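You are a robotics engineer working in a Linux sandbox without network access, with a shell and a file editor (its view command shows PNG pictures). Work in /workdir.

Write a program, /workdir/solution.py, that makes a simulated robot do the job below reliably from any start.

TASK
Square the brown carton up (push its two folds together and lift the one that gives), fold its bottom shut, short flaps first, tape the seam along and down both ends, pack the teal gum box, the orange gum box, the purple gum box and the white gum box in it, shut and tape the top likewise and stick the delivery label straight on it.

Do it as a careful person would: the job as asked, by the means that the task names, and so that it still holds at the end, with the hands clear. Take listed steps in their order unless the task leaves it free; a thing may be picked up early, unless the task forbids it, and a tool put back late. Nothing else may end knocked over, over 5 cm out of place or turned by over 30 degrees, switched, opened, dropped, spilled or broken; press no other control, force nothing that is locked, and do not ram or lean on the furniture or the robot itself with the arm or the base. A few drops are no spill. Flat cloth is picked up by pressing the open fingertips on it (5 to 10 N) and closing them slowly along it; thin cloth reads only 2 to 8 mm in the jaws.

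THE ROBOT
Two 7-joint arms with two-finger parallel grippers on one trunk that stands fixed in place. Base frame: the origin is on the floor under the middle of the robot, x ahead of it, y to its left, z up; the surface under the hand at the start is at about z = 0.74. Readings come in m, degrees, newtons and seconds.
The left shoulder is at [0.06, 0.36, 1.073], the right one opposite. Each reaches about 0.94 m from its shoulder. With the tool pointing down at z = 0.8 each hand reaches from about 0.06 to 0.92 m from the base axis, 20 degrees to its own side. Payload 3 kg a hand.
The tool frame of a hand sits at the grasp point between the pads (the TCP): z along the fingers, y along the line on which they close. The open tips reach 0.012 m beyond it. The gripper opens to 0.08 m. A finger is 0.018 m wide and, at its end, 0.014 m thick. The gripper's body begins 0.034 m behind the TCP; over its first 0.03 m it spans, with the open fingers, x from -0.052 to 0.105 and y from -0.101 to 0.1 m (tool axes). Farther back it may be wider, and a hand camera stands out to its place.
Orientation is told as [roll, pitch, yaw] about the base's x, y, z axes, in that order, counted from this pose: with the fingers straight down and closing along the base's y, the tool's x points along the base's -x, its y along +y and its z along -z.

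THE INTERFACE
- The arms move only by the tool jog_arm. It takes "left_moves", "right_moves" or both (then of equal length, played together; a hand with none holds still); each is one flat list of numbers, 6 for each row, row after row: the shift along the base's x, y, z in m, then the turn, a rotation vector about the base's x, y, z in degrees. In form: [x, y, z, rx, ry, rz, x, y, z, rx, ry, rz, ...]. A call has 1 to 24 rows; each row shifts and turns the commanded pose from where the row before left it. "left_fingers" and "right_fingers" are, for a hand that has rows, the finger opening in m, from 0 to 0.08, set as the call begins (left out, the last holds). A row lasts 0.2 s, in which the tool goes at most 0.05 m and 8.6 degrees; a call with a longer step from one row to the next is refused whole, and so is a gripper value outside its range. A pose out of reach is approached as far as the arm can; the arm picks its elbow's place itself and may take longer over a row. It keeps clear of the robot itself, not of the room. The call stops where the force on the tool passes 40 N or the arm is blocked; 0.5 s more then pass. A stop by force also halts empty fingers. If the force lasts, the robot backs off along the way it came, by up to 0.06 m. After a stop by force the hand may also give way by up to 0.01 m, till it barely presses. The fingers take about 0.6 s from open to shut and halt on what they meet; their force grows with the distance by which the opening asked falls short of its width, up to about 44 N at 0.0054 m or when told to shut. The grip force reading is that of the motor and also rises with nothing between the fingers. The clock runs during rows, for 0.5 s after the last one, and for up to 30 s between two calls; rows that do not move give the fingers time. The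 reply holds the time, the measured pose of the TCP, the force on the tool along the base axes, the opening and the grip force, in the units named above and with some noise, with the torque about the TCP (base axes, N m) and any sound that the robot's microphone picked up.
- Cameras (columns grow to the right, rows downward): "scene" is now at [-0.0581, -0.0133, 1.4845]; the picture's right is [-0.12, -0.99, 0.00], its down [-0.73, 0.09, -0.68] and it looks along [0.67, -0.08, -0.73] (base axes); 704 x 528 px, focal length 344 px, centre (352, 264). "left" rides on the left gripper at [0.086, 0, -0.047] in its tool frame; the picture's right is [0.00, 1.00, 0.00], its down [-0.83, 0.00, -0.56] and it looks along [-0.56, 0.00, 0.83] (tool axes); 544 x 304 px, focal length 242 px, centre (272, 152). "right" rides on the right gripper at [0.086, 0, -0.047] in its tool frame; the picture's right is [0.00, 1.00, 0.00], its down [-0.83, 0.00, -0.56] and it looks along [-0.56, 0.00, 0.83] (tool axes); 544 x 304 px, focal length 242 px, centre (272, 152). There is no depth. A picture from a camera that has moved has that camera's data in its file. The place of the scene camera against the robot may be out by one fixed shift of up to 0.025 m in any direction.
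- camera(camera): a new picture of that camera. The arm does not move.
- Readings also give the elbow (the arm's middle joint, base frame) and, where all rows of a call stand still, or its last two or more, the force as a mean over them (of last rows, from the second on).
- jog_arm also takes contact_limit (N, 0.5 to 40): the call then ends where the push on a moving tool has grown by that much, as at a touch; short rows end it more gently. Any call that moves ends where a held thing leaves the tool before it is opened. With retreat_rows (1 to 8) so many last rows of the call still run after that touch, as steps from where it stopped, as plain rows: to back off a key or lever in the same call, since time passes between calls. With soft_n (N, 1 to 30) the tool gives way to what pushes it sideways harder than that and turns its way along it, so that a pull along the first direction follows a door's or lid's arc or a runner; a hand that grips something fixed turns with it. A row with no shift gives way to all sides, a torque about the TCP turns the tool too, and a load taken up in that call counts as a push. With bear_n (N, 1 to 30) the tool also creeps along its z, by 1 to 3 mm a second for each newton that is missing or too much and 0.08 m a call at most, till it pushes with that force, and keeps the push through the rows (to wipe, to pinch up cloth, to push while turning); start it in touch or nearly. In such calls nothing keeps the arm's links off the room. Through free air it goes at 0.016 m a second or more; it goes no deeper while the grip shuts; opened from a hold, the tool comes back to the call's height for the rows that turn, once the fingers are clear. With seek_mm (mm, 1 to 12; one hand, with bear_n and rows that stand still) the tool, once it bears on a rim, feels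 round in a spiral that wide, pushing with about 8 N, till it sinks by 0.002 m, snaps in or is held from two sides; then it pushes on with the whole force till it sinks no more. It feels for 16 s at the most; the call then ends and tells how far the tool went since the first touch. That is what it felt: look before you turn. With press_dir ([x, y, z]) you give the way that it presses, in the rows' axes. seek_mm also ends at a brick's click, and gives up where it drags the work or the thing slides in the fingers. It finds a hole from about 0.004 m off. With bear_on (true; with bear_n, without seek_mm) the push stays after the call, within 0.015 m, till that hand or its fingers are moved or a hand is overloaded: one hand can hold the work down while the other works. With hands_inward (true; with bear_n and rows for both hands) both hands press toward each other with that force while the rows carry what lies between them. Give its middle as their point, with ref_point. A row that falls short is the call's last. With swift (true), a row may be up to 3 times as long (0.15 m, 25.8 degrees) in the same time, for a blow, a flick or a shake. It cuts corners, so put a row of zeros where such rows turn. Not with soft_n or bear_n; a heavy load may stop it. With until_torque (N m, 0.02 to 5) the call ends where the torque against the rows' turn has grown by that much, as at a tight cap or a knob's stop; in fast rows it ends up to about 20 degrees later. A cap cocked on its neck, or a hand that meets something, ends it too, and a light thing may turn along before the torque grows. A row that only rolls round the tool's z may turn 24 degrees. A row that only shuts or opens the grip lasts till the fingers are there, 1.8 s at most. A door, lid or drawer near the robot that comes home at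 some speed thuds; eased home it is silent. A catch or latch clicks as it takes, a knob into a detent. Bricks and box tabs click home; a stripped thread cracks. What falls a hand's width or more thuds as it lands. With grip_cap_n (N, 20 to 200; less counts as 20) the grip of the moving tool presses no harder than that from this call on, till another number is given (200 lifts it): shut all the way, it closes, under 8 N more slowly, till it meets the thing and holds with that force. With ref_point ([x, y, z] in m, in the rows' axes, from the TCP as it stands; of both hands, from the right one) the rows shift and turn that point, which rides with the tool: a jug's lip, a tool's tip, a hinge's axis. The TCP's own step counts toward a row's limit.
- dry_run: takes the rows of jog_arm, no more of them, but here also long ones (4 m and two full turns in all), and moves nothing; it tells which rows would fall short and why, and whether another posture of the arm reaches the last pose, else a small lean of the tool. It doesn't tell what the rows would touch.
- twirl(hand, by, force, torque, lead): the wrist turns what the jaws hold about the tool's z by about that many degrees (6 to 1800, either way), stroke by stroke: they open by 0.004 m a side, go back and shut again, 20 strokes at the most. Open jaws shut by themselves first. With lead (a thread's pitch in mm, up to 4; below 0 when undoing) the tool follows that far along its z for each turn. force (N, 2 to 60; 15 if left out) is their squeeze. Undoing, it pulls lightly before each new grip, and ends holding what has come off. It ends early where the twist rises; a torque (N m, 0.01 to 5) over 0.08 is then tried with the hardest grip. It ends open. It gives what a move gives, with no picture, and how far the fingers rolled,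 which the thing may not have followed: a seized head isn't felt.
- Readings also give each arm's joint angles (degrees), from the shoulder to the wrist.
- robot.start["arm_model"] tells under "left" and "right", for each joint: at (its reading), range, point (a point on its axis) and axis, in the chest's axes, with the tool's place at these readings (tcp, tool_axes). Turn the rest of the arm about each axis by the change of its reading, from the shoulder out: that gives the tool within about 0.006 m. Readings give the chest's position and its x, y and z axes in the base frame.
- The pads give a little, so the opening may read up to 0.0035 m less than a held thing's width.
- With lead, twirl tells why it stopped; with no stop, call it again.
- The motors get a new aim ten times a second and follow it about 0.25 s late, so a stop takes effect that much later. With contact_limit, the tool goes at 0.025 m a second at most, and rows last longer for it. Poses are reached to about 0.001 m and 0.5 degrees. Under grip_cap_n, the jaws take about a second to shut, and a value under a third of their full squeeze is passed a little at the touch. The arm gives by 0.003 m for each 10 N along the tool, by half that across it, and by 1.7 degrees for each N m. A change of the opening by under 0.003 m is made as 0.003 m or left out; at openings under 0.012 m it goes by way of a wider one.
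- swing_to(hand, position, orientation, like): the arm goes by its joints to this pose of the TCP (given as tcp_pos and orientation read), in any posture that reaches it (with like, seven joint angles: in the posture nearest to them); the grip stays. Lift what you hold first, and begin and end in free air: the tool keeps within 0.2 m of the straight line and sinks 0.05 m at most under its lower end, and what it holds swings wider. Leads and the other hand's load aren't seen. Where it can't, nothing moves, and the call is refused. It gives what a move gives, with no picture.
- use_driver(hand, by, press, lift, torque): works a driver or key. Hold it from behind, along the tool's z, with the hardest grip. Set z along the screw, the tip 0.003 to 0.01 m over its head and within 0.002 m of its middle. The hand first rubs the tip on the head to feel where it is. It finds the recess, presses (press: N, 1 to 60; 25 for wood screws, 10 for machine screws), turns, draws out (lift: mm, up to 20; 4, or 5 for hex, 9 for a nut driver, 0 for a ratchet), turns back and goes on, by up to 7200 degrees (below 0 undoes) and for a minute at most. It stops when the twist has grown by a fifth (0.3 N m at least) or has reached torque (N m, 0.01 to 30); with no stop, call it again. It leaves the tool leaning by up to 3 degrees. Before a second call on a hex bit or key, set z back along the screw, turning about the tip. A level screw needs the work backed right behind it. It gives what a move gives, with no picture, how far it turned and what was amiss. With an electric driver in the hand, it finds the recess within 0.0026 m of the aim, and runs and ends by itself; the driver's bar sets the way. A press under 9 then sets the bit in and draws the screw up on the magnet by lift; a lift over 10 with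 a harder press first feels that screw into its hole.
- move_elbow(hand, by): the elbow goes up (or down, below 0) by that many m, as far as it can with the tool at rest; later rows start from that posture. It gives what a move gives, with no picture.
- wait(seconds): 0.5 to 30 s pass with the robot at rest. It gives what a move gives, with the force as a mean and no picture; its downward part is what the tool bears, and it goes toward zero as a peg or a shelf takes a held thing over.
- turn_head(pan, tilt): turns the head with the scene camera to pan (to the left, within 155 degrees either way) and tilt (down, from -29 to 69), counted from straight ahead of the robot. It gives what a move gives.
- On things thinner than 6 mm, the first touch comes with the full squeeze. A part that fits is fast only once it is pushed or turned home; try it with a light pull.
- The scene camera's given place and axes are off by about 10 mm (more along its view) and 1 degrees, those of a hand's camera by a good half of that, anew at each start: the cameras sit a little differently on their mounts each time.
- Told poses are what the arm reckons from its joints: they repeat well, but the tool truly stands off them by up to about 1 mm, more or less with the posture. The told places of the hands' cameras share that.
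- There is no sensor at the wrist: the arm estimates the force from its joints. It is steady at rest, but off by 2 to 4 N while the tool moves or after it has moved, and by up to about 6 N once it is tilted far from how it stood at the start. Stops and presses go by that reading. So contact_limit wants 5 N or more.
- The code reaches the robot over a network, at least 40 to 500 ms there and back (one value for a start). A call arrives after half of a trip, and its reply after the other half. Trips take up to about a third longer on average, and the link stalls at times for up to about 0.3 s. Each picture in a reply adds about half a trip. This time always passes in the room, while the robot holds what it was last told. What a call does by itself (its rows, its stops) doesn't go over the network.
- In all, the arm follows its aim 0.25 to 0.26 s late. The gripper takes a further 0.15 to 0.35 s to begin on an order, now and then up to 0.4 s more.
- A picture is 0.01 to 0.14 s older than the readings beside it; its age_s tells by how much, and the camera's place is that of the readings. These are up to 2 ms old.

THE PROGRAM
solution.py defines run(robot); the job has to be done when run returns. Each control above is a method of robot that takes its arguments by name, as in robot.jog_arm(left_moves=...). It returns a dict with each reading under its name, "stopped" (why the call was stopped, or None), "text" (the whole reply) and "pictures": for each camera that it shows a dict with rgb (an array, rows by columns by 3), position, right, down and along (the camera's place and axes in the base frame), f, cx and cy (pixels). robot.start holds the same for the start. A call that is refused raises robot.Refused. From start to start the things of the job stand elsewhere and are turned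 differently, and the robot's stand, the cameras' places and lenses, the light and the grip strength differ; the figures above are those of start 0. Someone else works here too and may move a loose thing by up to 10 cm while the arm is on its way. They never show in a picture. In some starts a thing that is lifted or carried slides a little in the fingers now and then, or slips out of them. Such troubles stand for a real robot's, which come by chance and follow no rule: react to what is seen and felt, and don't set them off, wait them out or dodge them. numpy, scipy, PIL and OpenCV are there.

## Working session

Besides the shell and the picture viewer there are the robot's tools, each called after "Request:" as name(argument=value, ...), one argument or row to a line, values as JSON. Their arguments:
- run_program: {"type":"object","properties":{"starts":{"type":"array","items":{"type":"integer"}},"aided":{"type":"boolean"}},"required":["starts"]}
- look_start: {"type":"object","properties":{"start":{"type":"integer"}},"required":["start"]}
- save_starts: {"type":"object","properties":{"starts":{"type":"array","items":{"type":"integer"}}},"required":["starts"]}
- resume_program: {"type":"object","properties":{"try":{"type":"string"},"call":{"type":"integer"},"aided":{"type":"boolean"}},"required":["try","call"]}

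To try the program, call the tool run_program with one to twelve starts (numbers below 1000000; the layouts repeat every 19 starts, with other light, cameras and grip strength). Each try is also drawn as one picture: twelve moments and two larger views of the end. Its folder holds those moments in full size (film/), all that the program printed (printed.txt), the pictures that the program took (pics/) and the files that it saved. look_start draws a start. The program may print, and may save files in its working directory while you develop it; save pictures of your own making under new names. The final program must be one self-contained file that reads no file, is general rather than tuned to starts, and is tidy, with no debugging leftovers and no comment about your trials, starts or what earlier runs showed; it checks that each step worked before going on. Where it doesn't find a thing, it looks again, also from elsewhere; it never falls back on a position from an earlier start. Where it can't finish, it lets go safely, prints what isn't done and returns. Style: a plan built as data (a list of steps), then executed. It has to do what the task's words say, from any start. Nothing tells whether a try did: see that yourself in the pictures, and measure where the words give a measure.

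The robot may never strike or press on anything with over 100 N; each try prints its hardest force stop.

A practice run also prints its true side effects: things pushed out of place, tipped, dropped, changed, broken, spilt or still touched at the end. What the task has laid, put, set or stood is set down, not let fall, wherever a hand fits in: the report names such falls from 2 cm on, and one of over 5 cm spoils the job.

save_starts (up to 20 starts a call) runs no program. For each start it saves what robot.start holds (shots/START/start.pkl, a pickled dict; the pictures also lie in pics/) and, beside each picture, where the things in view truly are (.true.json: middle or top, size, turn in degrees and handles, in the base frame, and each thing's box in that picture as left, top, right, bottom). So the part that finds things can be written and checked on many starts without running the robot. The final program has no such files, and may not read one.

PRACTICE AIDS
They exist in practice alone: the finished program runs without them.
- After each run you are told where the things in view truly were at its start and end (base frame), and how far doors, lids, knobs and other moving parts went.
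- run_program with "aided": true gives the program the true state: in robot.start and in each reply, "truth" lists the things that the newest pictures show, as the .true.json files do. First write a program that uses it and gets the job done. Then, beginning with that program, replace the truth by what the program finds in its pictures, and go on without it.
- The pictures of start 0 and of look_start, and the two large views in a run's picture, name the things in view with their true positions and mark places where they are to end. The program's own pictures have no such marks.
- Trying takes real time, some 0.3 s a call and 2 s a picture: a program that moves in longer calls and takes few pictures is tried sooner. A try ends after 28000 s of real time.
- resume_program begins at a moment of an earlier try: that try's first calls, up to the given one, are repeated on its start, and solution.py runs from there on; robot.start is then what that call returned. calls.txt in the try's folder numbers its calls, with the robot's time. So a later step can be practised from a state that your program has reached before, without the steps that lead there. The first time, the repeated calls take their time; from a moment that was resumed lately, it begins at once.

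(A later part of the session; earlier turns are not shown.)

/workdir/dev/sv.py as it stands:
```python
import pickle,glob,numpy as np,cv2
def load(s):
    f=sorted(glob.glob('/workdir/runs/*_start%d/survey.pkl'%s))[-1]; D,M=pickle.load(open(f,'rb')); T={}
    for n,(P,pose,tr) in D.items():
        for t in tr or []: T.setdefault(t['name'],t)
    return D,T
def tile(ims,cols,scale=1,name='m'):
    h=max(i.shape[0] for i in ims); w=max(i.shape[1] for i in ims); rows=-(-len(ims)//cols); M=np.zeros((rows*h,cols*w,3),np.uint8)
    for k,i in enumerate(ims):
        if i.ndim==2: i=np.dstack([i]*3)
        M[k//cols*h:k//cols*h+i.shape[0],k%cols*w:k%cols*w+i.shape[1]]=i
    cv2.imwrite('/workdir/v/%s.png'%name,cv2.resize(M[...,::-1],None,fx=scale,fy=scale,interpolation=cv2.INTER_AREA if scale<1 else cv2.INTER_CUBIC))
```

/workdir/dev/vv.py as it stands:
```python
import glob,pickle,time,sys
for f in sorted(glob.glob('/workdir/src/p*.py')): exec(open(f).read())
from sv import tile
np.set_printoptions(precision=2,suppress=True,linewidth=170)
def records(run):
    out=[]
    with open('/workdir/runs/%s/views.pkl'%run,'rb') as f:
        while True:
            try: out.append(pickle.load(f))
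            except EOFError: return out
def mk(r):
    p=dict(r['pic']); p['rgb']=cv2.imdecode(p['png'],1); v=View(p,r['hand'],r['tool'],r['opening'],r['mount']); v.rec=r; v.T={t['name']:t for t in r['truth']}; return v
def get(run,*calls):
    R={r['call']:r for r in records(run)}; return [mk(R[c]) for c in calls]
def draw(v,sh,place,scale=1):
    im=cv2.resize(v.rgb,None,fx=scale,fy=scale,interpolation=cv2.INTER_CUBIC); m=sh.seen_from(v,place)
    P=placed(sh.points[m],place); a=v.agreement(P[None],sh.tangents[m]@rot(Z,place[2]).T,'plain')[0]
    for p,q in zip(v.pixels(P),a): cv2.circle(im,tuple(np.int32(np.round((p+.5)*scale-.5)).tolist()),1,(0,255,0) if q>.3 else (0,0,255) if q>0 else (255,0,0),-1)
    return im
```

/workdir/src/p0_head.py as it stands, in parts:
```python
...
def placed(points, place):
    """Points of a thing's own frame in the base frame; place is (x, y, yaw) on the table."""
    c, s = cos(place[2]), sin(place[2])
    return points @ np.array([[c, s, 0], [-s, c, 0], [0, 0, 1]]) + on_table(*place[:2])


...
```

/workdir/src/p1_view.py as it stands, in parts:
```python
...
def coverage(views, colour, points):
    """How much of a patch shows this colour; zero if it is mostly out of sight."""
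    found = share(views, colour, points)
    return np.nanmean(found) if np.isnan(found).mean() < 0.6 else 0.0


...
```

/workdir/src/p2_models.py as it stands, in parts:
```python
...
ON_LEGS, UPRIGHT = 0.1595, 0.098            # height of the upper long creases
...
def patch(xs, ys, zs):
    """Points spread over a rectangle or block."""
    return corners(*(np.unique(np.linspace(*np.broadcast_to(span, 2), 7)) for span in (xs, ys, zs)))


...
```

```bash
cd /workdir/dev; cat > a.py <<'E'
exec(open('vv.py').read())
ims=[]
for run in ('045_start2','045_start5','045_start6','045_start7','045_start15','045_start9'):
    R=records(run)
    for i,r in enumerate(R):
        if r['tag'] in (8,19) and r['hand']=='left' and r['tool'][0][0]>.62 and i+1<len(R) and R[i+1]['tool'][0][0]<.4:
            V=[mk(x) for x in R[i-2:i+2]]; height=ON_LEGS if r['tag']==8 else UPRIGHT; c=r['carton']
            strip, down_the_end = (-0.01, 0.01), (height - 0.03, height - 0.012)
            far,near=V[2],V[3]
            parts = [(V[:2] + [far], patch((x, x + 0.04), strip, height)) for x in (-0.085, -0.02, 0.045)]
            parts += [([view], patch(x, strip, down_the_end)) for view, x in ((far, 0.1), (near, -0.1))]
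            print(run,r['call'],r['tag'],np.array([coverage(views, 'tape', placed(points, c)) for views, points in parts]),c)
            if run[-1] in '57' and run[-2]=='t' and r['tag']==8 : ims+=[far.rgb[20:280,120:420],near.rgb[20:280,120:420]]
tile(ims,4)
E
python3 a.py; cd ../runs; for r in 045_start5 045_start7 045_start6; do echo "## $r"; c=$(grep "== 8" $r/log.txt | cut -d'|' -f1); awk -v c=$c '$1>c+8 && $1<c+130' $r/trace.txt | sed -E 's/\| l \[[^|]*//' | grep -E ", 103[6-9]\]" | grep -E "r \[[67]"| cut -c1-110; done
```

```text
045_start2 205 8 [1. 1. 1. 1. 1.] [ 0.51 -0.    5.6 ]
045_start2 393 19 [0.86 1.   1.   1.   1.  ] [ 0.51 -0.    5.14]
045_start5 237 8 [1.   1.   1.   0.39 1.  ] [0.53 0.   5.89]
045_start5 298 8 [1. 1. 1. 1. 1.] [0.53 0.   6.82]
045_start5 536 19 [1. 1. 1. 1. 1.] [ 0.53 -0.    5.9 ]
045_start6 249 8 [1. 1. 1. 1. 1.] [ 0.53 -0.    7.1 ]
045_start6 438 19 [1. 1. 1. 1. 1.] [0.52 0.   3.99]
045_start7 238 8 [1.   1.   1.   1.   0.27] [ 0.53 -0.    7.8 ]
045_start7 254 8 [1.   1.   1.   1.   0.25] [ 0.53 -0.    7.85]
045_start7 272 8 [1.   1.   1.   1.   0.28] [ 0.53 -0.    7.79]
045_start7 338 8 [1.   0.98 1.   1.   1.  ] [ 0.54 -0.01 14.17]
045_start7 585 19 [1.   1.   0.98 1.   1.  ] [0.53 0.   5.58]
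045_start15 222 8 [1. 1. 1. 1. 1.] [ 0.53 -0.    7.13]
045_start15 409 19 [0.91 1.   1.   1.   1.  ] [0.53 0.   4.62]
045_start9 216 8 [1. 1. 1. 0. 1.] [ 0.53 -0.    6.07]
045_start9 237 8 [1. 1. 1. 0. 1.] [ 0.53 -0.    5.96]
045_start9 247 8 [1. 1. 1. 0. 1.] [ 0.53 -0.    5.9 ]
045_start9 257 8 [1. 1. 1. 0. 1.] [ 0.53 -0.    6.01]
045_start9 267 8 [1. 1. 1. 0. 1.] [ 0.53 -0.    5.86]
045_start9 277 8 [1. 1. 1. 0. 1.] [ 0.53 -0.    5.96]
## 045_start5
190 413 jog | r [707, 14, 1037] F[-1, -3, -6] T[0.4, 0.1, -0.2] w21.8 g29 j6=78
191 415 jog | r [692, 13, 1037] F[0, -2, -6] T[0.3, 0.2, -0.1] w21.8 g29 j6=79
192 416 jog | r [688, 13, 1037] F[0, -3, -6] T[0.4, 0.2, -0.1] w21.8 g29 j6=79
193 418 jog | r [684, 13, 1038] F[2, -2, -6] T[0.5, -0.2, -0.2] w21.8 g29 j6=79
194 419 jog | r [682, 12, 1038] F[3, -3, -6] T[0.5, -0.4, -0.2] w21.8 g30 j6=79
195 420 jog | r [681, 12, 1038] F[4, -3, -6] T[0.5, -0.5, -0.3] w21.8 g29 j6=79
239 512 jog | r [610, -467, 1039] F[0, 2, 0] T[-0.2, -0.1, 0.1] w60.0 g0 j6=57
250 538 jog | r [709, 19, 1037] F[0, -2, -7] T[0.3, 0.1, -0.0] w21.8 g29 j6=76
251 540 jog | r [693, 17, 1037] F[1, -2, -6] T[0.4, 0.1, -0.2] w21.8 g29 j6=76
252 541 jog | r [690, 17, 1038] F[1, -3, -6] T[0.6, 0.0, -0.2] w21.8 g29 j6=76
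253 542 jog | r [686, 17, 1037] F[2, -2, -5] T[0.6, -0.2, -0.3] w21.8 g29 j6=75
254 544 jog | r [683, 16, 1038] F[4, -2, -7] T[0.6, -0.4, -0.1] w21.8 g29 j6=75
255 545 jog | r [682, 16, 1038] F[4, -2, -6] T[0.7, -0.6, -0.2] w22.1 g30 j6=75
## 045_start7
192 384 jog | r [708, 17, 1037] F[2, 0, -4] T[0.2, 0.1, 0.4] w21.9 g28 j6=80
193 385 jog | r [692, 15, 1037] F[1, -1, -3] T[0.3, 0.1, 0.3] w21.9 g28 j6=80
194 387 jog | r [688, 15, 1038] F[2, -1, -3] T[0.2, 0.1, 0.3] w21.9 g28 j6=80
195 388 jog | r [685, 14, 1037] F[4, 0, -3] T[0.2, -0.3, 0.3] w21.9 g28 j6=80
196 389 jog | r [682, 14, 1038] F[5, 0, -3] T[0.3, -0.5, 0.3] w21.9 g28 j6=80
197 390 jog | r [681, 14, 1038] F[6, 0, -3] T[0.2, -0.6, 0.3] w21.9 g28 j6=80
240 473 jog | r [617, -560, 1039] F[-1, 2, 1] T[-0.2, -0.0, 0.0] w60.0 g0 j6=59
274 526 jog | r [607, -570, 1039] F[-2, 2, 1] T[-0.2, -0.2, 0.0] w59.7 g0 j6=59
285 550 jog | r [711, 22, 1037] F[2, -1, -4] T[0.3, 0.1, 0.3] w21.9 g28 j6=78
286 552 jog | r [696, 20, 1037] F[2, 0, -3] T[0.2, 0.1, 0.3] w21.9 g28 j6=78
287 553 jog | r [692, 19, 1037] F[2, 1, -3] T[0.3, 0.0, 0.3] w21.9 g28 j6=78
288 554 jog | r [689, 18, 1038] F[3, 0, -4] T[0.3, -0.2, 0.3] w21.9 g28 j6=78
289 556 jog | r [686, 18, 1038] F[6, 0, -4] T[0.5, -0.6, 0.2] w21.9 g28 j6=78
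290 557 jog | r [685, 18, 1038] F[6, 0, -3] T[0.4, -0.6, 0.2] w21.9 g28 j6=78
## 045_start6
193 383 jog | r [612, -520, 1039] F[0, -2, -1] T[0.2, -0.1, -0.1] w60.0 g0 j6=58
204 408 jog | r [704, 15, 1037] F[-3, -2, -3] T[0.1, -0.2, 0.1] w22.0 g35 j6=78
205 410 jog | r [689, 14, 1037] F[-4, 0, -3] T[0.2, -0.1, 0.0] w22.0 g35 j6=78
206 411 jog | r [684, 14, 1037] F[-4, -2, -4] T[0.2, -0.1, 0.0] w22.0 g35 j6=78
207 412 jog | r [681, 13, 1037] F[0, -2, -4] T[0.3, -0.6, -0.1] w22.0 g35 j6=78
208 414 jog | r [679, 12, 1037] F[0, 0, -4] T[0.4, -0.8, -0.1] w22.0 g35 j6=78
209 415 jog | r [678, 12, 1037] F[1, 0, -4] T[0.4, -0.8, -0.1] w22.0 g36 j6=78
```

View /workdir/v/m.png

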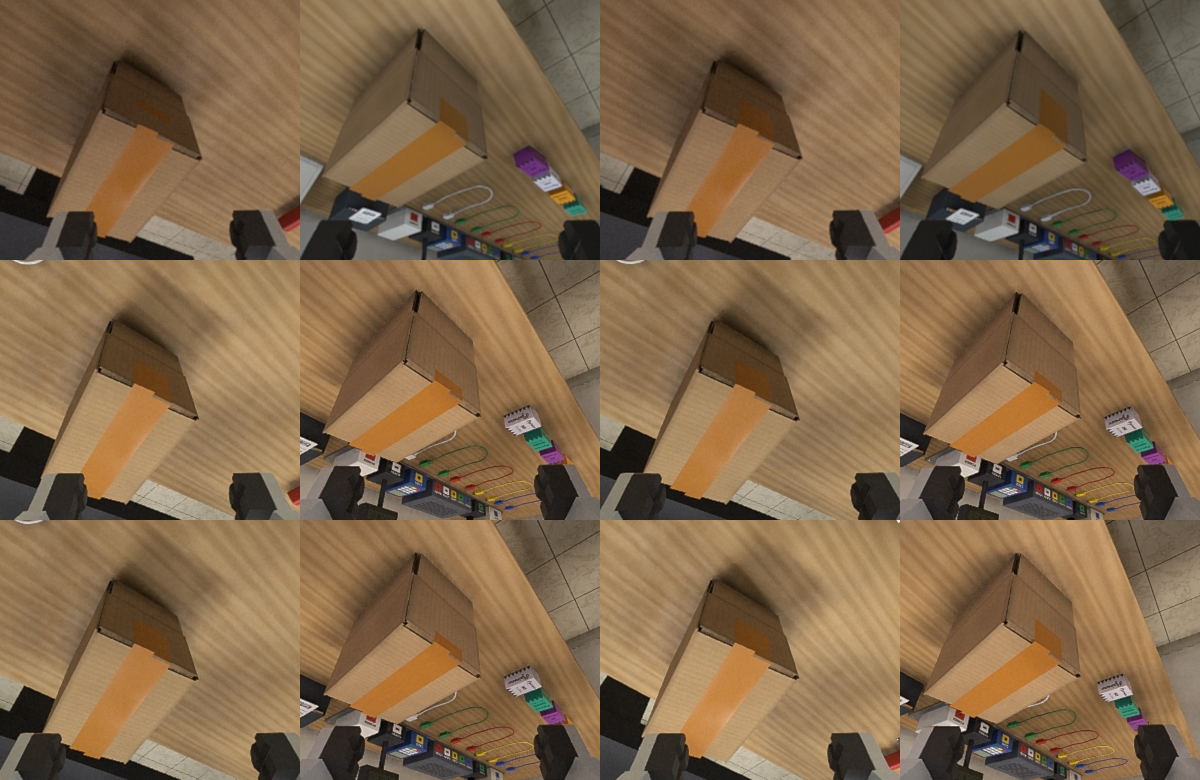

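```bash
cd /workdir/runs; awk '($1>=210 && $1<=225) || ($1>=305 && $1<=324)' 045_start7/trace.txt | cut -c1-190; echo; awk '($1>=270 && $1<=283)' 045_start5/trace.txt | cut -c1-190
```

```text
210 416 jog | l [568, 66, 916] F[-3, -2, 16] T[0.3, 0.2, 0.1] w58.5 g0 j6=31 | r [508, 0, 1102] F[3, 1, 11] T[0.3, 0.0, 0.3] w21.9 g28 j6=79
211 418 jog | l [568, 66, 916] F[-4, -3, 18] T[0.4, 0.2, 0.1] w58.5 g0 j6=31 | r [508, -1, 1102] F[3, 1, 11] T[0.3, 0.0, 0.3] w21.9 g28 j6=79
212 419 jog | l [568, 66, 916] F[-4, -2, 20] T[0.4, 0.2, 0.1] w58.5 g0 j6=31 | r [508, -1, 1102] F[3, 0, 11] T[0.3, 0.0, 0.3] w21.9 g28 j6=79
213 421 jog | l [568, 66, 916] F[-4, -3, 20] T[0.4, 0.2, 0.1] w58.5 g0 j6=31 | r [453, -6, 1101] F[2, 0, 12] T[0.1, 0.3, 0.3] w21.9 g28 j6=78
214 424 jog | l [568, 66, 916] F[-4, -2, 20] T[0.4, 0.2, -0.0] w58.5 g0 j6=31 | r [420, -8, 1091] F[1, -1, -3] T[0.4, 0.2, 0.3] w21.9 g28 j6=78
215 429 jog | l [568, 66, 916] F[-3, -3, 20] T[0.4, 0.2, -0.0] w58.5 g0 j6=31 | r [299, -19, 1046] F[2, 1, -3] T[0.3, 0.2, 0.3] w21.9 g29 j6=79
216 430 jog | l [568, 66, 916] F[-3, -3, 21] T[0.4, 0.2, -0.1] w58.5 g0 j6=31 | r [300, -19, 1047] F[1, 1, -3] T[0.2, 0.2, 0.3] w21.9 g28 j6=79
217 432 jog | l [568, 66, 916] F[-3, -2, 21] T[0.4, 0.2, -0.1] w58.5 g0 j6=31 | r [302, -18, 1038] F[2, -1, -4] T[0.2, 0.3, 0.3] w21.9 g28 j6=80
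218 433 jog | l [568, 66, 916] F[-3, -3, 21] T[0.4, 0.1, -0.1] w58.5 g0 j6=31 | r [306, -18, 1039] F[0, 0, -2] T[0.1, 0.4, 0.2] w21.9 g28 j6=80
219 434 jog | l [568, 66, 916] F[-2, -3, 21] T[0.4, 0.1, 0.1] w58.5 g0 j6=31 | r [308, -18, 1039] F[-2, -1, -2] T[0.1, 0.8, 0.2] w21.9 g28 j6=80
220 435 jog | l [569, 66, 916] F[-2, -3, 20] T[0.4, 0.1, 0.2] w58.5 g0 j6=30 | r [310, -18, 1038] F[-2, -1, -3] T[0.2, 0.9, 0.2] w21.9 g27 j6=80
221 437 jog | l [569, 66, 915] F[-2, -2, 16] T[0.3, -0.3, -0.2] w60.0 g0 j6=29 | r [311, -18, 999] F[2, -1, -3] T[0.2, 0.5, 0.4] w21.9 g28 j6=81
222 439 jog | l [569, 66, 915] F[-1, -3, 16] T[0.3, -0.3, -0.2] w60.3 g0 j6=29 | r [330, -16, 1011] F[-1, -1, -3] T[0.2, 0.5, 0.3] w21.9 g28 j6=81
223 441 jog | l [569, 66, 915] F[-1, -2, 16] T[0.3, -0.3, -0.2] w60.3 g0 j6=29 | r [351, -15, 1023] F[0, -1, -4] T[0.2, 0.5, 0.2] w21.9 g28 j6=80
224 443 jog | l [569, 66, 915] F[-2, -2, 16] T[0.3, -0.4, -0.1] w60.6 g0 j6=29 | r [324, -17, 1020] F[2, 0, -4] T[0.4, 0.3, 0.4] w21.9 g28 j6=80
225 444 jog | l [568, 67, 988] F[1, -2, 0] T[0.2, 0.2, -0.2] w61.2 g0 j6=37 | r [356, -140, 1064] F[2, 1, -3] T[0.3, 0.3, 0.5] w21.9 g28 j6=90
305 586 jog | l [570, 63, 915] F[-4, -2, 17] T[0.2, 0.1, 0.0] w59.7 g0 j6=28 | r [458, -12, 1101] F[3, -2, 9] T[-0.1, 0.3, 0.5] w21.9 g28 j6=82
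306 589 jog | l [570, 63, 915] F[-4, -2, 17] T[0.3, 0.1, 0.0] w59.7 g0 j6=28 | r [425, -18, 1093] F[2, -1, -3] T[0.2, 0.2, 0.4] w21.9 g28 j6=83
307 595 jog | l [570, 64, 915] F[-2, -3, 16] T[0.2, 0.1, -0.2] w59.7 g0 j6=28 | r [306, -33, 1048] F[1, -1, -4] T[0.2, 0.4, 0.3] w21.9 g28 j6=86
308 596 jog | l [570, 64, 915] F[-2, -3, 17] T[0.2, 0.0, -0.1] w59.7 g0 j6=28 | r [306, -33, 1048] F[1, -1, -4] T[0.2, 0.4, 0.3] w21.9 g28 j6=86
309 597 jog | l [570, 64, 915] F[-2, -3, 17] T[0.3, 0.0, -0.1] w59.7 g0 j6=28 | r [308, -33, 1040] F[0, 0, -3] T[0.1, 0.3, 0.2] w21.9 g28 j6=86
310 598 jog | l [570, 64, 915] F[-2, -3, 16] T[0.3, 0.0, -0.1] w59.7 g0 j6=28 | r [312, -33, 1040] F[1, 0, -3] T[0.1, 0.3, 0.3] w21.9 g28 j6=86
311 600 jog | l [571, 64, 915] F[-1, -2, 16] T[0.3, -0.0, -0.0] w59.7 g0 j6=28 | r [315, -32, 1040] F[-2, -1, -3] T[-0.1, 0.7, 0.2] w21.9 g28 j6=85
312 601 jog | l [571, 65, 915] F[-1, -2, 16] T[0.3, -0.1, -0.0] w59.7 g0 j6=27 | r [317, -32, 1040] F[-3, -1, -3] T[-0.1, 0.7, 0.1] w21.9 g28 j6=85
313 602 jog | l [571, 64, 915] F[-1, -3, 16] T[0.3, -0.1, 0.1] w59.7 g0 j6=27 | r [319, -32, 1040] F[-2, -1, -4] T[0.0, 0.8, 0.2] w22.2 g28 j6=85
314 603 jog | l [571, 65, 915] F[0, -2, 15] T[0.3, -0.2, -0.0] w59.7 g0 j6=27 | r [321, -32, 1040] F[-3, -2, -5] T[0.1, 0.8, 0.0] w22.2 g28 j6=85
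315 604 jog | l [571, 65, 914] F[0, -2, 14] T[0.3, -0.3, 0.0] w59.7 g0 j6=27 | r [322, -32, 1040] F[-4, -2, -4] T[0.0, 0.8, -0.0] w22.2 g29 j6=85
316 605 jog | l [571, 65, 914] F[0, -2, 14] T[0.3, -0.3, -0.0] w60.0 g0 j6=27 | r [324, -31, 1040] F[-4, -2, -4] T[0.1, 0.8, 0.0] w22.5 g28 j6=85
317 606 jog | l [572, 65, 914] F[1, -2, 14] T[0.3, -0.3, -0.0] w60.0 g0 j6=27 | r [326, -31, 1040] F[-4, -3, -3] T[0.1, 0.9, 0.1] w22.5 g28 j6=85
318 608 jog | l [572, 65, 914] F[1, -2, 14] T[0.3, -0.4, -0.0] w60.0 g0 j6=27 | r [326, -31, 1040] F[-3, -3, -4] T[0.1, 0.8, 0.1] w22.8 g28 j6=85
319 609 jog | l [572, 65, 914] F[1, -1, 14] T[0.3, -0.3, -0.1] w60.0 g0 j6=27 | r [327, -30, 1040] F[-4, -3, -3] T[0.0, 0.9, 0.1] w22.8 g28 j6=85
320 611 jog | l [572, 64, 914] F[0, -2, 13] T[0.3, -0.5, 0.0] w60.0 g0 j6=27 | r [328, -30, 1001] F[-2, -1, -3] T[0.1, 0.8, 0.3] w22.8 g28 j6=85
321 613 jog | l [572, 65, 914] F[2, -2, 13] T[0.2, -0.4, -0.2] w60.3 g1 j6=27 | r [347, -28, 1013] F[-2, -3, -2] T[-0.1, 0.9, 0.4] w22.8 g28 j6=84
322 615 jog | l [572, 65, 914] F[2, -2, 13] T[0.3, -0.5, -0.2] w60.3 g1 j6=27 | r [366, -24, 1026] F[-7, -2, 1] T[0.1, 0.8, 0.4] w22.8 g28 j6=84
323 617 jog | l [572, 65, 914] F[1, -3, 14] T[0.4, -0.4, -0.2] w60.3 g1 j6=27 | r [341, -28, 1022] F[1, 0, -6] T[0.4, 0.3, 0.4] w22.8 g28 j6=85
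324 618 jog | l [570, 64, 988] F[0, -3, 0] T[0.2, 0.1, -0.1] w60.0 g0 j6=36 | r [380, -150, 1064] F[2, -1, -3] T[0.2, 0.3, 0.5] w22.2 g28 j6=96

270 578 jog | l [568, 65, 917] F[-4, -1, 24] T[0.3, 0.4, 0.1] w58.3 g0 j6=27 | r [420, -11, 1092] F[0, -2, -8] T[0.7, 0.3, -0.1] w21.8 g29 j6=81
271 584 jog | l [569, 65, 917] F[-4, -1, 24] T[0.3, 0.4, 0.1] w58.3 g0 j6=28 | r [300, -23, 1047] F[0, -2, -7] T[0.6, 0.3, 0.0] w21.8 g29 j6=83
272 585 jog | l [569, 65, 917] F[-4, -1, 24] T[0.3, 0.4, 0.1] w58.3 g0 j6=27 | r [300, -24, 1047] F[0, -2, -7] T[0.6, 0.3, 0.0] w21.8 g29 j6=83
273 586 jog | l [569, 65, 917] F[-4, -1, 24] T[0.3, 0.4, 0.1] w58.3 g0 j6=27 | r [302, -24, 1039] F[0, -2, -7] T[0.4, 0.4, -0.1] w21.8 g29 j6=84
274 588 jog | l [569, 65, 917] F[-4, -1, 24] T[0.3, 0.4, 0.1] w58.3 g0 j6=27 | r [306, -23, 1039] F[0, -2, -8] T[0.4, 0.4, -0.0] w21.8 g28 j6=84
275 589 jog | l [569, 65, 917] F[-3, -2, 24] T[0.3, 0.4, 0.2] w58.3 g0 j6=27 | r [309, -23, 1039] F[-3, -2, -7] T[0.4, 0.7, -0.0] w21.8 g29 j6=84
276 590 jog | l [569, 65, 917] F[-2, -2, 24] T[0.4, 0.4, 0.3] w58.3 g0 j6=27 | r [312, -22, 1039] F[-4, -2, -7] T[0.4, 0.9, -0.1] w22.1 g29 j6=83
277 592 jog | l [569, 65, 917] F[-2, -2, 24] T[0.4, 0.4, 0.3] w58.3 g0 j6=27 | r [314, -22, 1039] F[-4, -3, -6] T[0.4, 0.9, -0.2] w22.1 g29 j6=83
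278 593 jog | l [569, 65, 917] F[-2, -2, 24] T[0.4, 0.4, 0.4] w58.3 g0 j6=27 | r [316, -22, 1039] F[-4, -2, -6] T[0.4, 0.9, -0.1] w22.3 g29 j6=83
279 594 jog | l [569, 65, 917] F[-2, -2, 23] T[0.4, 0.4, 0.4] w58.3 g0 j6=27 | r [318, -21, 1040] F[-5, -3, -6] T[0.4, 1.0, -0.3] w22.6 g29 j6=83
280 597 jog | l [570, 66, 917] F[-2, -2, 24] T[0.4, 0.4, 0.4] w58.3 g0 j6=27 | r [318, -21, 999] F[-4, -2, -7] T[0.4, 0.9, 0.0] w22.8 g29 j6=83
281 599 jog | l [570, 65, 917] F[-2, -2, 23] T[0.4, 0.4, 0.4] w58.3 g0 j6=27 | r [337, -20, 1012] F[-4, -4, -7] T[0.2, 0.9, -0.1] w22.8 g29 j6=83
282 601 jog | l [570, 65, 916] F[0, -2, 23] T[0.3, 0.4, 0.5] w58.3 g0 j6=27 | r [356, -17, 1024] F[-10, -2, -1] T[0.3, 0.9, -0.4] w22.8 g30 j6=82
283 603 jog | l [570, 66, 916] F[-1, -2, 23] T[0.3, 0.4, 0.4] w58.3 g0 j6=27 | r [332, -21, 1021] F[-1, -1, -8] T[0.7, 0.3, -0.2] w22.8 g29 j6=83
```

```bash
cd /workdir/dev; cat > a.py <<'E'
exec(open('vv.py').read())
for r in records('045_start9'):
    if 232<r['call']<246 or r['call']<14: print(r['call'],r['hand'],[t['name'] for t in r['truth'] if 'carton' not in t['name']], [t for t in r['truth'] if 'gun' in t['name']])
E
python3 a.py | cut -c1-330; cat ../runs/045_start9/printed.txt | tail -5; ls ../runs/045_start9/film
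```

```text
3 left ['teal gum box', 'orange gum box', 'purple gum box', 'white gum box', 'delivery label', 'red tape gun'] [{'name': 'red tape gun', 'centre': [0.672, -0.393, 0.769], 'size': [0.307, 0.125, 0.058], 'yaw': -6.0, 'tilt': 0, 'foot_top_z': [0.74, 0.798], 'handles': [[0.577, -0.401, 0.769]]}]
4 right ['teal gum box', 'orange gum box', 'purple gum box', 'white gum box', 'delivery label', 'red tape gun'] [{'name': 'red tape gun', 'centre': [0.672, -0.393, 0.769], 'size': [0.307, 0.125, 0.058], 'yaw': -6.0, 'tilt': 0, 'foot_top_z': [0.74, 0.798], 'handles': [[0.577, -0.401, 0.769]]}]
6 left ['teal gum box', 'orange gum box', 'purple gum box', 'white gum box', 'delivery label', 'red tape gun'] [{'name': 'red tape gun', 'centre': [0.672, -0.393, 0.769], 'size': [0.307, 0.125, 0.058], 'yaw': -6.0, 'tilt': 0, 'foot_top_z': [0.74, 0.798], 'handles': [[0.577, -0.401, 0.769]]}]
7 right ['teal gum box', 'orange gum box', 'purple gum box', 'white gum box', 'delivery label', 'red tape gun'] [{'name': 'red tape gun', 'centre': [0.672, -0.393, 0.769], 'size': [0.307, 0.125, 0.058], 'yaw': -6.0, 'tilt': 0, 'foot_top_z': [0.74, 0.798], 'handles': [[0.577, -0.401, 0.769]]}]
9 left ['teal gum box', 'orange gum box', 'purple gum box', 'white gum box', 'delivery label', 'red tape gun', 'white lead', 'white plug', 'white plug'] [{'name': 'red tape gun', 'centre': [0.672, -0.393, 0.769], 'size': [0.307, 0.125, 0.058], 'yaw': -6.0, 'tilt': 0, 'foot_top_z': [0.74, 0.798], 'handles': [[0.577, -0.401, 0.769
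10 right ['teal gum box', 'orange gum box', 'purple gum box', 'white gum box', 'delivery label', 'red tape gun', 'white lead', 'white plug', 'white plug'] [{'name': 'red tape gun', 'centre': [0.672, -0.393, 0.769], 'size': [0.307, 0.125, 0.058], 'yaw': -6.0, 'tilt': 0, 'foot_top_z': [0.74, 0.798], 'handles': [[0.577, -0.401, 0.7
12 left ['teal gum box', 'orange gum box', 'purple gum box', 'white gum box', 'delivery label', 'red tape gun', 'white lead'] [{'name': 'red tape gun', 'centre': [0.672, -0.393, 0.769], 'size': [0.307, 0.125, 0.058], 'yaw': -6.0, 'tilt': 0, 'foot_top_z': [0.74, 0.798], 'handles': [[0.577, -0.401, 0.769]]}]
13 right ['teal gum box', 'orange gum box', 'purple gum box', 'white gum box', 'delivery label', 'red tape gun', 'white lead'] [{'name': 'red tape gun', 'centre': [0.672, -0.393, 0.769], 'size': [0.307, 0.125, 0.058], 'yaw': -6.0, 'tilt': 0, 'foot_top_z': [0.74, 0.798], 'handles': [[0.577, -0.401, 0.769]]}]
234 left ['teal gum box', 'orange gum box', 'purple gum box', 'white gum box', 'delivery label'] []
235 right ['teal gum box', 'orange gum box', 'purple gum box', 'white gum box', 'delivery label'] []
237 left ['teal gum box', 'orange gum box', 'purple gum box', 'white gum box', 'delivery label'] []
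238 right ['teal gum box', 'orange gum box', 'purple gum box', 'white gum box', 'delivery label'] []
241 left ['teal gum box', 'orange gum box', 'purple gum box', 'white gum box', 'delivery label'] []
242 right ['teal gum box', 'orange gum box', 'purple gum box', 'white gum box', 'delivery label'] []
244 left ['teal gum box', 'orange gum box', 'purple gum box', 'white gum box', 'delivery label'] []
245 right ['teal gum box', 'orange gum box', 'purple gum box', 'white gum box', 'delivery label'] []
tape the bottom: no hand can get at the thing
tape the bottom: no hand can get at the thing
tape the bottom: no hand can get at the thing
tape the bottom: no hand can get at the thing
Not done: tape the bottom; put the tape gun back; tip it on end; tip it on its bottom; spread the long top flaps; pack the teal gum box; pack the orange gum box; pack the purple gum box; pack the white gum box; fold the short top flaps; fold the long top flaps; tape the top; put the tape gun back; make way to the label; stick the label on; bond test
00_0s.png
01_41s.png
02_66s.png
03_91s.png
04_118s.png
05_151s.png
06_194s.png
07_242s.png
08_299s.png
09_370s.png
10_459s.png
11_556s.png
```

```bash
cd /workdir/runs; awk '$1>=108 && $1<=122' 045_start4/trace.txt | cut -c1-190; grep -n -B3 -A12 "== 3" 045_start0/log.txt | cut -c1-170 | tail -14;  grep -A12 "== 3" 045_start7/log.txt | cut -c1-170 | head -9; c=$(grep "== 3" 045_start2/log.txt | cut -d'|' -f1);  awk -v c=$c '$1>c && $1<c+17' 045_start2/trace.txt | cut -c1-190
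```

```text
109 207 jog | l [479, 118, 899] F[0, 1, 0] T[0.0, -0.0, 0.0] w50.0 g0 j6=27 | r [475, -250, 900] F[0, 2, 1] T[-0.1, 0.1, 0.2] w50.0 g0 j6=29
110 208 jog | l [478, 119, 790] F[0, 0, 1] T[0.1, -0.0, 0.0] w50.0 g0 j6=13 | r [474, -250, 789] F[1, 2, 0] T[-0.2, 0.2, 0.3] w50.0 g0 j6=21
111 210 jog | l [479, 118, 754] F[0, 0, 0] T[0.0, 0.0, 0.2] w50.0 g0 j6=9 | r [474, -250, 758] F[1, 2, 0] T[-0.3, 0.2, 0.2] w50.0 g0 j6=20
112 212 jog | l [480, 102, 754] F[-3, 14, 5] T[0.2, -0.0, -0.1] w50.0 g0 j6=9 | r [474, -235, 758] F[2, -10, 2] T[-0.2, 0.4, 0.3] w50.0 g0 j6=19
113 215 jog | l [480, 103, 754] F[-1, 15, 0] T[0.1, -0.0, -0.1] w50.0 g0 j6=9 | r [475, -227, 796] F[5, -10, 2] T[-0.4, 0.6, 0.3] w50.0 g0 j6=20
114 217 jog | l [480, 103, 754] F[-2, 15, 1] T[0.1, -0.0, -0.0] w50.0 g0 j6=9 | r [475, -205, 834] F[2, -10, 5] T[-0.1, 0.4, 0.2] w50.0 g0 j6=22
115 219 jog | l [479, 103, 755] F[0, 7, 0] T[0.1, 0.2, -0.1] w50.0 g0 j6=9 | r [476, -151, 872] F[3, -3, 8] T[-0.1, 0.4, 0.2] w50.0 g1 j6=25
116 221 jog | l [479, 103, 755] F[0, 7, -2] T[-0.3, 0.2, -0.1] w50.0 g0 j6=9 | r [477, -127, 877] F[-1, -6, 17] T[-0.1, 0.4, 0.2] w50.0 g0 j6=25
117 222 jog | l [479, 143, 776] F[1, 1, 0] T[0.0, 0.1, -0.1] w50.0 g0 j6=14 | r [477, -125, 877] F[3, 2, -1] T[-0.1, 0.2, 0.3] w50.0 g0 j6=25
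118 224 jog | l [479, 159, 802] F[0, 0, 1] T[0.3, 0.0, -0.0] w50.0 g0 j6=18 | r [477, -134, 906] F[3, 1, -1] T[-0.1, 0.4, 0.2] w50.0 g0 j6=28
119 227 jog | l [479, 160, 1040] F[0, 0, 0] T[0.1, 0.0, -0.0] w50.0 g0 j6=55 | r [477, -133, 1046] F[2, 3, 0] T[-0.2, 0.3, 0.1] w50.0 g0 j6=47
120 230 jog | l [426, 141, 1118] F[0, 1, 1] T[0.0, -0.0, 0.1] w79.9 g0 j6=76 | r [428, -144, 1125] F[2, 1, 0] T[-0.0, 0.2, 0.2] w79.9 g0 j6=66
121 232 swi | l [427, 142, 1118] F[1, 2, 1] T[-0.1, 0.1, 0.0] w79.9 g0 j6=66 | r [428, -143, 1125] F[1, 1, 1] T[-0.1, 0.0, 0.1] w79.9 g0 j6=66
122 234 jog | l [426, 142, 1118] F[1, 0, 1] T[0.1, 0.1, 0.0] w79.9 g0 j6=66 | r [427, -141, 1118] F[3, 2, 1] T[-0.2, 0.3, 0.3] w79.9 g0 j6=66
15-88|185    sight flat 0.42 [474.7, -1.3, -90.8] | C[0.476, -0.001, 0.742] y-91.0 t0 bw=178
16:88|185 == 3 square the carton up
17-88|185    sight square 0.17  flat 0.42 [474.7, -1.3, -90.8] | C[0.476, -0.001, 0.742] y-91.0 t0 bw=178
18-92|194   stop: stopped in row 5 (left hand): the force on the tool passed its limit at 40 N (the readings
19-92|194 TROUBLE stopped in row 5 (left hand): the force on the tool passed its limit at 40 N (the readings are from after the stop); the commanded pose is now the measu
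20-97|203    sight square 0.16  flat 0.43 [474.2, -0.3, -90.6] | C[0.476, 0.0, 0.742] y-91.0 t0 bw=178
21-114|249    moved purple gum box [-1.  8.  0.] -> [0.46, 0.298, 0.758] 92.0 0
22-115|249    sight square 0.51 [474.1, 1.9, -90.7] flat 0.10  | C[0.474, -0.003, 0.742] y-91.0 t0 bw=89 lw=91 rw=91
23-115|249 == 4 stand it bottom up
24-115|249    sight standing 0.08  square 0.51 [474.1, 1.9, -90.8] | C[0.474, -0.003, 0.742] y-91.0 t0 bw=89 lw=91 rw=91
25-127|275    sight standing 0.56 [469.0, 0.5, -89.9] square 0.12  | C[0.406, -0.001, 0.851] y-90.0 t90 bw=90 lw=90 rw=90
26-127|275 == 5 fold the short bottom flaps
27-127|275    sight short flaps in 0.41  standing 0.56 [469.0, 0.6, -89.9] | C[0.406, -0.001, 0.851] y-90.0 t90 bw=90 lw=90 rw=90
28-137|301    sight short flaps in 0.56 [469.0, 1.5, -89.9] standing 0.40  | C[0.406, 0.001, 0.851] y-90.0 t90 bw=91 lbf=89 lw=89 rbf=90 rw=89
112|206 == 3 square the carton up
112|206    sight square 0.12  flat 0.48 [479.3, -5.5, -89.5] | C[0.48, -0.006, 0.742] y-90.0 t0 bw=178
115|213   stop: stopped in row 8 (left hand): the force on the tool passed its limit at 40 N (the readings
115|213 TROUBLE stopped in row 8 (left hand): the force on the tool passed its limit at 40 N (the readings are from after the stop); the commanded pose is now the measure
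120|221    sight square 0.12  flat 0.48 [478.9, -4.9, -89.5] | C[0.48, -0.006, 0.742] y-90.0 t0 bw=178
137|263    moved white gum box [0. 4. 0.] -> [0.46, 0.295, 0.758] 91.0 0
138|263    sight square 0.47 [479.8, -5.0, -89.2] flat 0.10  | C[0.481, -0.008, 0.742] y-90.0 t0 bw=89 lw=91 rw=91
138|263 == 4 stand it bottom up
138|263    sight standing 0.10  square 0.47 [480.0, -5.0, -89.2] | C[0.481, -0.008, 0.742] y-90.0 t0 bw=89 lw=91 rw=91
91 168 jog | l [471, 121, 898] F[0, 1, 1] T[-0.1, 0.0, 0.1] w50.0 g0 j6=26 | r [472, -248, 900] F[1, 0, 1] T[-0.0, -0.1, 0.0] w50.0 g0 j6=30
92 169 jog | l [470, 121, 789] F[0, 1, 0] T[-0.2, 0.1, 0.2] w50.0 g0 j6=14 | r [472, -248, 789] F[1, 0, 0] T[-0.1, -0.1, 0.1] w50.0 g0 j6=20
93 172 jog | l [471, 121, 754] F[-1, 1, 0] T[-0.2, -0.2, 0.3] w50.0 g0 j6=11 | r [472, -247, 758] F[2, 0, 0] T[-0.2, -0.1, 0.3] w50.0 g0 j6=18
94 173 jog | l [471, 106, 754] F[0, 12, 2] T[-0.2, -0.1, 0.0] w50.0 g0 j6=11 | r [473, -232, 758] F[1, -11, 1] T[-0.2, -0.2, 0.3] w50.0 g0 j6=17
95 176 jog | l [471, 106, 754] F[0, 14, 3] T[-0.0, 0.1, -0.1] w50.0 g0 j6=11 | r [473, -224, 797] F[1, -12, 0] T[-0.1, -0.0, 0.2] w50.0 g0 j6=19
96 177 jog | l [471, 106, 754] F[0, 14, 2] T[-0.0, -0.1, 0.0] w50.0 g0 j6=11 | r [474, -202, 835] F[3, -10, 6] T[0.1, 0.1, 0.1] w50.0 g0 j6=22
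97 180 jog | l [471, 106, 755] F[1, 7, 1] T[-0.0, -0.1, 0.1] w50.0 g0 j6=16 | r [473, -148, 872] F[0, -5, 6] T[-0.1, -0.0, 0.2] w50.0 g0 j6=24
98 181 jog | l [471, 106, 755] F[1, 9, 1] T[-0.4, 0.0, 0.0] w50.0 g0 j6=16 | r [474, -124, 877] F[-2, -9, 16] T[0.2, -0.1, 0.3] w50.3 g1 j6=24
99 184 jog | l [469, 233, 845] F[0, 1, 0] T[-0.0, -0.1, 0.1] w50.0 g0 j6=33 | r [474, -123, 878] F[-1, -6, 15] T[0.3, 0.0, 0.4] w50.0 g1 j6=24
100 188 jog | l [469, 233, 846] F[0, 0, 0] T[-0.0, -0.1, 0.1] w50.0 g0 j6=33 | r [473, -21, 845] F[1, -1, 4] T[-0.0, -0.2, 0.3] w50.0 g0 j6=21
101 195 wai | l [469, 233, 846] F[0, 1, 0] T[-0.0, -0.1, 0.1] w50.0 g0 j6=33 | r [473, -21, 845] F[1, -1, 4] T[0.0, -0.2, 0.3] w50.0 g0 j6=21
102 198 jog | l [469, 233, 846] F[0, 0, 0] T[-0.1, -0.1, 0.2] w50.0 g0 j6=33 | r [473, -106, 878] F[1, 1, 3] T[-0.3, -0.1, 0.1] w50.0 g0 j6=24
103 200 jog | l [469, 233, 845] F[0, 0, 0] T[-0.1, -0.1, 0.2] w50.0 g0 j6=33 | r [472, -106, 929] F[0, 0, -1] T[0.0, -0.1, 0.0] w50.0 g0 j6=30
104 202 jog | l [469, 233, 995] F[1, 1, 0] T[-0.3, 0.1, 0.1] w50.0 g0 j6=51 | r [472, -106, 999] F[0, 1, 0] T[-0.2, -0.2, 0.0] w50.0 g0 j6=40
105 205 jog | l [426, 142, 1118] F[0, 0, 0] T[0.0, -0.0, 0.1] w79.9 g0 j6=72 | r [427, -142, 1118] F[0, 1, -2] T[-0.0, -0.2, -0.0] w79.9 g0 j6=66
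106 207 swi | l [427, 142, 1118] F[0, 0, 1] T[-0.1, -0.1, 0.2] w79.9 g0 j6=66 | r [427, -142, 1118] F[0, 1, 0] T[-0.0, -0.1, -0.1] w79.9 g0 j6=66
```

```bash
cd /workdir/runs; awk '$1>=89 && $1<=105' 045_start0/trace.txt | cut -c1-160; echo; awk '$1>=113 && $1<=127' 045_start7/trace.txt | cut -c1-160; for r in 5 6 9 15; do c=$(grep "== 3" 045_start$r/log.txt | cut -d'|' -f1);  awk -v c=$c '$1>c+2 && $1<c+5' 045_start$r/trace.txt | cut -c1-160; done; cat ../dev/e7.py | head -50
```

```text
89 189 jog | l [477, 121, 899] F[0, -1, 0] T[0.1, 0.1, 0.1] w50.0 g0 j6=27 | r [472, -249, 900] F[-1, 1, -1] T[-0.2, -0.1, 0.1] w50.0 g0 j6=30
90 190 jog | l [476, 120, 789] F[0, -1, 0] T[0.2, 0.0, 0.0] w50.0 g0 j6=15 | r [471, -247, 789] F[0, 0, 1] T[-0.0, -0.0, 0.2] w50.0 g0 j6=20
91 193 jog | l [476, 120, 754] F[-1, -1, 6] T[0.3, 0.1, 0.2] w50.0 g1 j6=11 | r [471, -247, 758] F[0, 0, -1] T[-0.2, -0.0, 0.1] w50.0 g0 j6=18
92 194 jog | l [476, 108, 754] F[0, -2, 0] T[0.0, 0.1, 0.1] w50.0 g0 j6=11 | r [471, -235, 759] F[0, 1, 0] T[-0.2, 0.0, 0.0] w50.0 g0 j6=17
93 196 jog | l [477, 116, 783] F[-2, -3, 0] T[0.2, -0.3, -0.1] w50.0 g0 j6=14 | r [470, -243, 787] F[0, 1, -1] T[-0.1, -0.1, 0.0] w50.0 g0 j6=19
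94 199 jog | l [476, 116, 1039] F[0, -3, 0] T[0.4, 0.1, -0.1] w50.0 g0 j6=47 | r [471, -244, 1039] F[-1, 2, -1] T[-0.2, -0.2, 0.0] w50.0 g0 j6=50
95 203 jog | l [427, 142, 1117] F[1, -1, -1] T[0.2, 0.2, -0.1] w79.9 g0 j6=67 | r [426, -143, 1117] F[0, 2, 0] T[-0.2, -0.1, 0.2] w79.9 g0 j6=67
98 207 jog | l [475, 122, 899] F[0, -2, 0] T[0.2, -0.0, 0.1] w50.0 g0 j6=27 | r [472, -248, 898] F[-1, 1, 0] T[-0.1, -0.1, 0.0] w50.0 g0 j6=30
99 209 jog | l [476, 121, 789] F[-1, -1, -1] T[0.1, -0.1, -0.0] w50.0 g0 j6=14 | r [472, -246, 789] F[0, 1, 0] T[-0.2, -0.0, 0.2] w50.0 g0 j6=19
100 211 jog | l [476, 121, 754] F[0, 0, 5] T[0.3, 0.2, 0.0] w50.0 g1 j6=11 | r [472, -247, 758] F[0, 0, -1] T[-0.0, 0.0, 0.0] w50.0 g0 j6=17
101 213 jog | l [476, 106, 754] F[-1, 12, 2] T[0.4, 0.2, -0.3] w50.0 g1 j6=11 | r [473, -232, 759] F[1, -14, 0] T[-0.1, -0.2, -0.2] w50.0 g0 j6=16
102 216 jog | l [476, 106, 754] F[-1, 14, 2] T[0.4, 0.1, -0.3] w50.0 g0 j6=11 | r [473, -224, 798] F[0, -14, 2] T[-0.1, -0.2, -0.1] w50.0 g1 j6=19
103 218 jog | l [476, 106, 754] F[-1, 14, 2] T[0.4, 0.1, -0.3] w50.0 g0 j6=11 | r [474, -202, 836] F[1, -12, 7] T[-0.0, -0.1, -0.2] w50.0 g0 j6=21
104 220 jog | l [476, 106, 755] F[0, 3, 3] T[0.5, 0.2, -0.2] w50.0 g0 j6=16 | r [474, -146, 872] F[0, -3, 6] T[0.0, -0.1, -0.3] w50.0 g0 j6=24
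105 222 jog | l [476, 106, 755] F[-2, 5, 2] T[0.2, 0.0, 0.0] w50.0 g1 j6=17 | r [475, -124, 877] F[-1, -7, 14] T[0.0, 0.1, -0.0] w50.0 g1 j6=24

113 210 jog | l [478, 116, 900] F[2, -3, 0] T[0.3, 0.2, -0.1] w49.8 g0 j6=27 | r [480, -253, 899] F[-1, 1, 1] T[-0.0, 0.0, 0.0] w49.5 g0 j6=31
114 211 jog | l [478, 117, 789] F[1, -2, 1] T[0.3, 0.2, -0.2] w49.8 g0 j6=14 | r [481, -252, 789] F[-1, 1, 2] T[-0.1, -0.1, 0.0] w49.5 g0 j6=20
115 213 jog | l [478, 118, 755] F[2, -2, 0] T[0.1, 0.2, -0.1] w50.1 g0 j6=11 | r [482, -252, 759] F[0, 1, 0] T[0.1, -0.1, 0.1] w49.5 g0 j6=19
116 215 jog | l [479, 125, 783] F[0, -3, -1] T[0.2, 0.0, -0.1] w49.8 g0 j6=14 | r [481, -260, 788] F[0, 1, 0] T[0.0, 0.0, -0.0] w49.5 g0 j6=21
117 218 jog | l [479, 125, 1040] F[0, -2, 0] T[0.1, -0.0, -0.2] w49.8 g0 j6=47 | r [482, -260, 1040] F[0, 1, 0] T[0.0, -0.1, 0.0] w49.5 g0 j6=52
118 221 jog | l [427, 142, 1117] F[0, -2, 0] T[0.3, 0.1, -0.1] w79.8 g0 j6=67 | r [427, -141, 1119] F[0, 1, 1] T[-0.1, -0.0, -0.0] w79.5 g0 j6=67
121 225 jog | l [478, 116, 900] F[1, -3, 0] T[0.4, 0.2, -0.1] w49.8 g0 j6=26 | r [480, -252, 899] F[-1, 2, 0] T[0.0, -0.1, 0.2] w49.5 g0 j6=31
122 226 jog | l [477, 116, 789] F[1, -2, 0] T[0.2, 0.2, -0.2] w49.8 g0 j6=13 | r [482, -250, 789] F[-1, 1, 2] T[0.1, -0.1, 0.0] w49.5 g0 j6=20
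123 228 jog | l [478, 117, 754] F[1, -1, 4] T[0.3, 0.2, -0.2] w50.1 g0 j6=10 | r [482, -250, 758] F[-1, 2, 1] T[0.0, -0.1, 0.1] w49.5 g0 j6=17
124 230 jog | l [478, 101, 754] F[0, 14, 5] T[0.4, 0.3, -0.2] w50.1 g0 j6=10 | r [482, -236, 758] F[-1, -12, 2] T[0.0, -0.0, 0.3] w49.5 g0 j6=16
125 232 jog | l [478, 102, 754] F[0, 14, 4] T[0.4, 0.4, -0.1] w50.1 g1 j6=10 | r [482, -228, 797] F[0, -12, 4] T[-0.1, -0.1, 0.1] w49.5 g0 j6=19
126 234 jog | l [478, 102, 754] F[0, 14, 4] T[0.4, 0.4, -0.1] w50.1 g1 j6=10 | r [482, -206, 835] F[-1, -11, 8] T[-0.0, 0.1, 0.0] w49.5 g0 j6=22
127 236 jog | l [478, 102, 756] F[-1, 7, 5] T[0.2, 0.1, -0.3] w50.1 g0 j6=13 | r [481, -150, 872] F[0, -3, 8] T[0.1, 0.0, -0.2] w49.5 g0 j6=25
121 246 jog | l [482, 118, 755] F[-2, 0, 5] T[0.3, 0.1, 0.1] w49.7 g0 j6=12 | r [465, -250, 759] F[0, -1, -1] T[0.1, 0.0, 0.1] w49.9 g0 j6=15
122 248 jog | l [482, 102, 755] F[0, 12, 5] T[0.4, 0.1, 0.0] w49.9 g0 j6=12 | r [466, -235, 758] F[-1, -13, -1] T[-0.2, -0.1, 0.2] w49.9 g0 j6=15
94 176 jog | l [490, 119, 754] F[0, 0, 1] T[-0.0, -0.0, 0.1] w49.6 g0 j6=13 | r [473, -248, 758] F[0, -2, 0] T[0.4, 0.0, 0.2] w50.0 g0 j6=17
95 178 jog | l [490, 103, 754] F[0, 12, 1] T[0.0, -0.1, -0.1] w49.6 g0 j6=13 | r [474, -234, 758] F[-2, -12, 1] T[0.1, -0.4, 0.4] w50.0 g0 j6=17
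105 207 jog | l [486, 120, 754] F[2, 0, 0] T[0.1, 0.2, -0.1] w49.6 g0 j6=14 | r [453, -246, 759] F[0, -1, -2] T[0.3, -0.1, 0.1] w49.9 g0 j6=14
106 208 jog | l [485, 104, 754] F[0, 12, 0] T[0.2, 0.1, -0.2] w49.6 g0 j6=14 | r [455, -231, 759] F[-2, -12, -2] T[-0.0, -0.3, 0.1] w49.9 g0 j6=13
108 204 jog | l [473, 120, 754] F[2, 1, 0] T[0.0, 0.2, -0.1] w49.8 g0 j6=11 | r [469, -249, 758] F[0, 0, 1] T[0.1, 0.2, 0.1] w49.8 g0 j6=15
109 205 jog | l [474, 104, 754] F[0, 13, 2] T[0.3, 0.1, -0.1] w49.8 g0 j6=11 | r [470, -234, 759] F[-1, -13, 0] T[-0.0, -0.1, -0.1] w49.8 g0 j6=14
def run(robot):
    b = Bot(robot)
    T = {t['name']: t for t in robot.start['truth']}
    c = A(*T['brown carton']['centre']); c[2] = 0.74; yaw = np.radians(T['brown carton']['yaw'])
    ex = A(np.cos(yaw), np.sin(yaw), 0); ey = np.cross(Z, ex)
    def L(x, z, t=15):
        t = np.radians(t); R = frame(-Z*np.cos(t) + ex*np.sin(t), -ex); return (c + ex*x + Z*z - R @ A(-0.009, 0, 0.012), R)
    def Rr(x, z, t=15):
        t = np.radians(t); R = frame(-Z*np.cos(t) - ex*np.sin(t), ex); return (c + ex*x + Z*z - R @ A(-0.009, 0, 0.012), R)
    def arc(th, r=0.0, dx=0.0, t=15):
        a = np.radians(th); return Rr(0.095 + dx + (0.125 - r)*np.cos(a), 0.0045 + (0.125 - r)*np.sin(a), t)
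    b.go(left=L(-0.11, 0.15), right=Rr(0.235, 0.15), lf=0.05, rf=0.05)
    b.go(left=L(-0.11, 0.025), right=Rr(0.235, 0.025))
    b.go(left=L(-0.11, 0.0048), right=Rr(0.235, 0.0087), step=0.005)
    b.go(left=L(-0.089, 0.0048), right=Rr(0.215, 0.0087), step=0.004); b.show()
    for th in (8, 20, 40):
        b.go(right=arc(th, 0.003, -0.003), step=0.008, hold=2); b.show('th=%d' % th)
        truth(b, ('scene',), 'c%d' % th)
    b.go(right=[arc(th, 0.002, -0.003) for th in (50, 60, 70)], left=[L(-0.09, 0.0062, 21), L(-0.09, 0.0078, 27), L(-0.09, 0.009, 32)], step=0.008); b.show(); truth(b, ('scene',), 'c70')
    b.go(right=[arc(th, r, -0.002) for th, r in ((76, 0.004), (82, 0.007))], step=0.008); b.show(); truth(b, ('scene',), 'c82')
    b.go(left=L(-0.11, 0.012, 32), step=0.008); b.show(); truth(b, ('scene',), 'w')
    b.go(left=L(-0.2, 0.08, 32), step=0.03)
    for th in (90, 105, 120, 130):
        b.go(right=arc(th, 0.007, -0.002), step=0.008, hold=2); b.show('th=%d' % th)
        truth(b, ('scene',), 'v%d' % th)
    b.go(right=[arc(120, 0.006), arc(105, 0.004), arc(92, 0.001), arc(92, -0.05)], step=0.01); b.show()
    truth(b, ('scene','right'), 'e')
```

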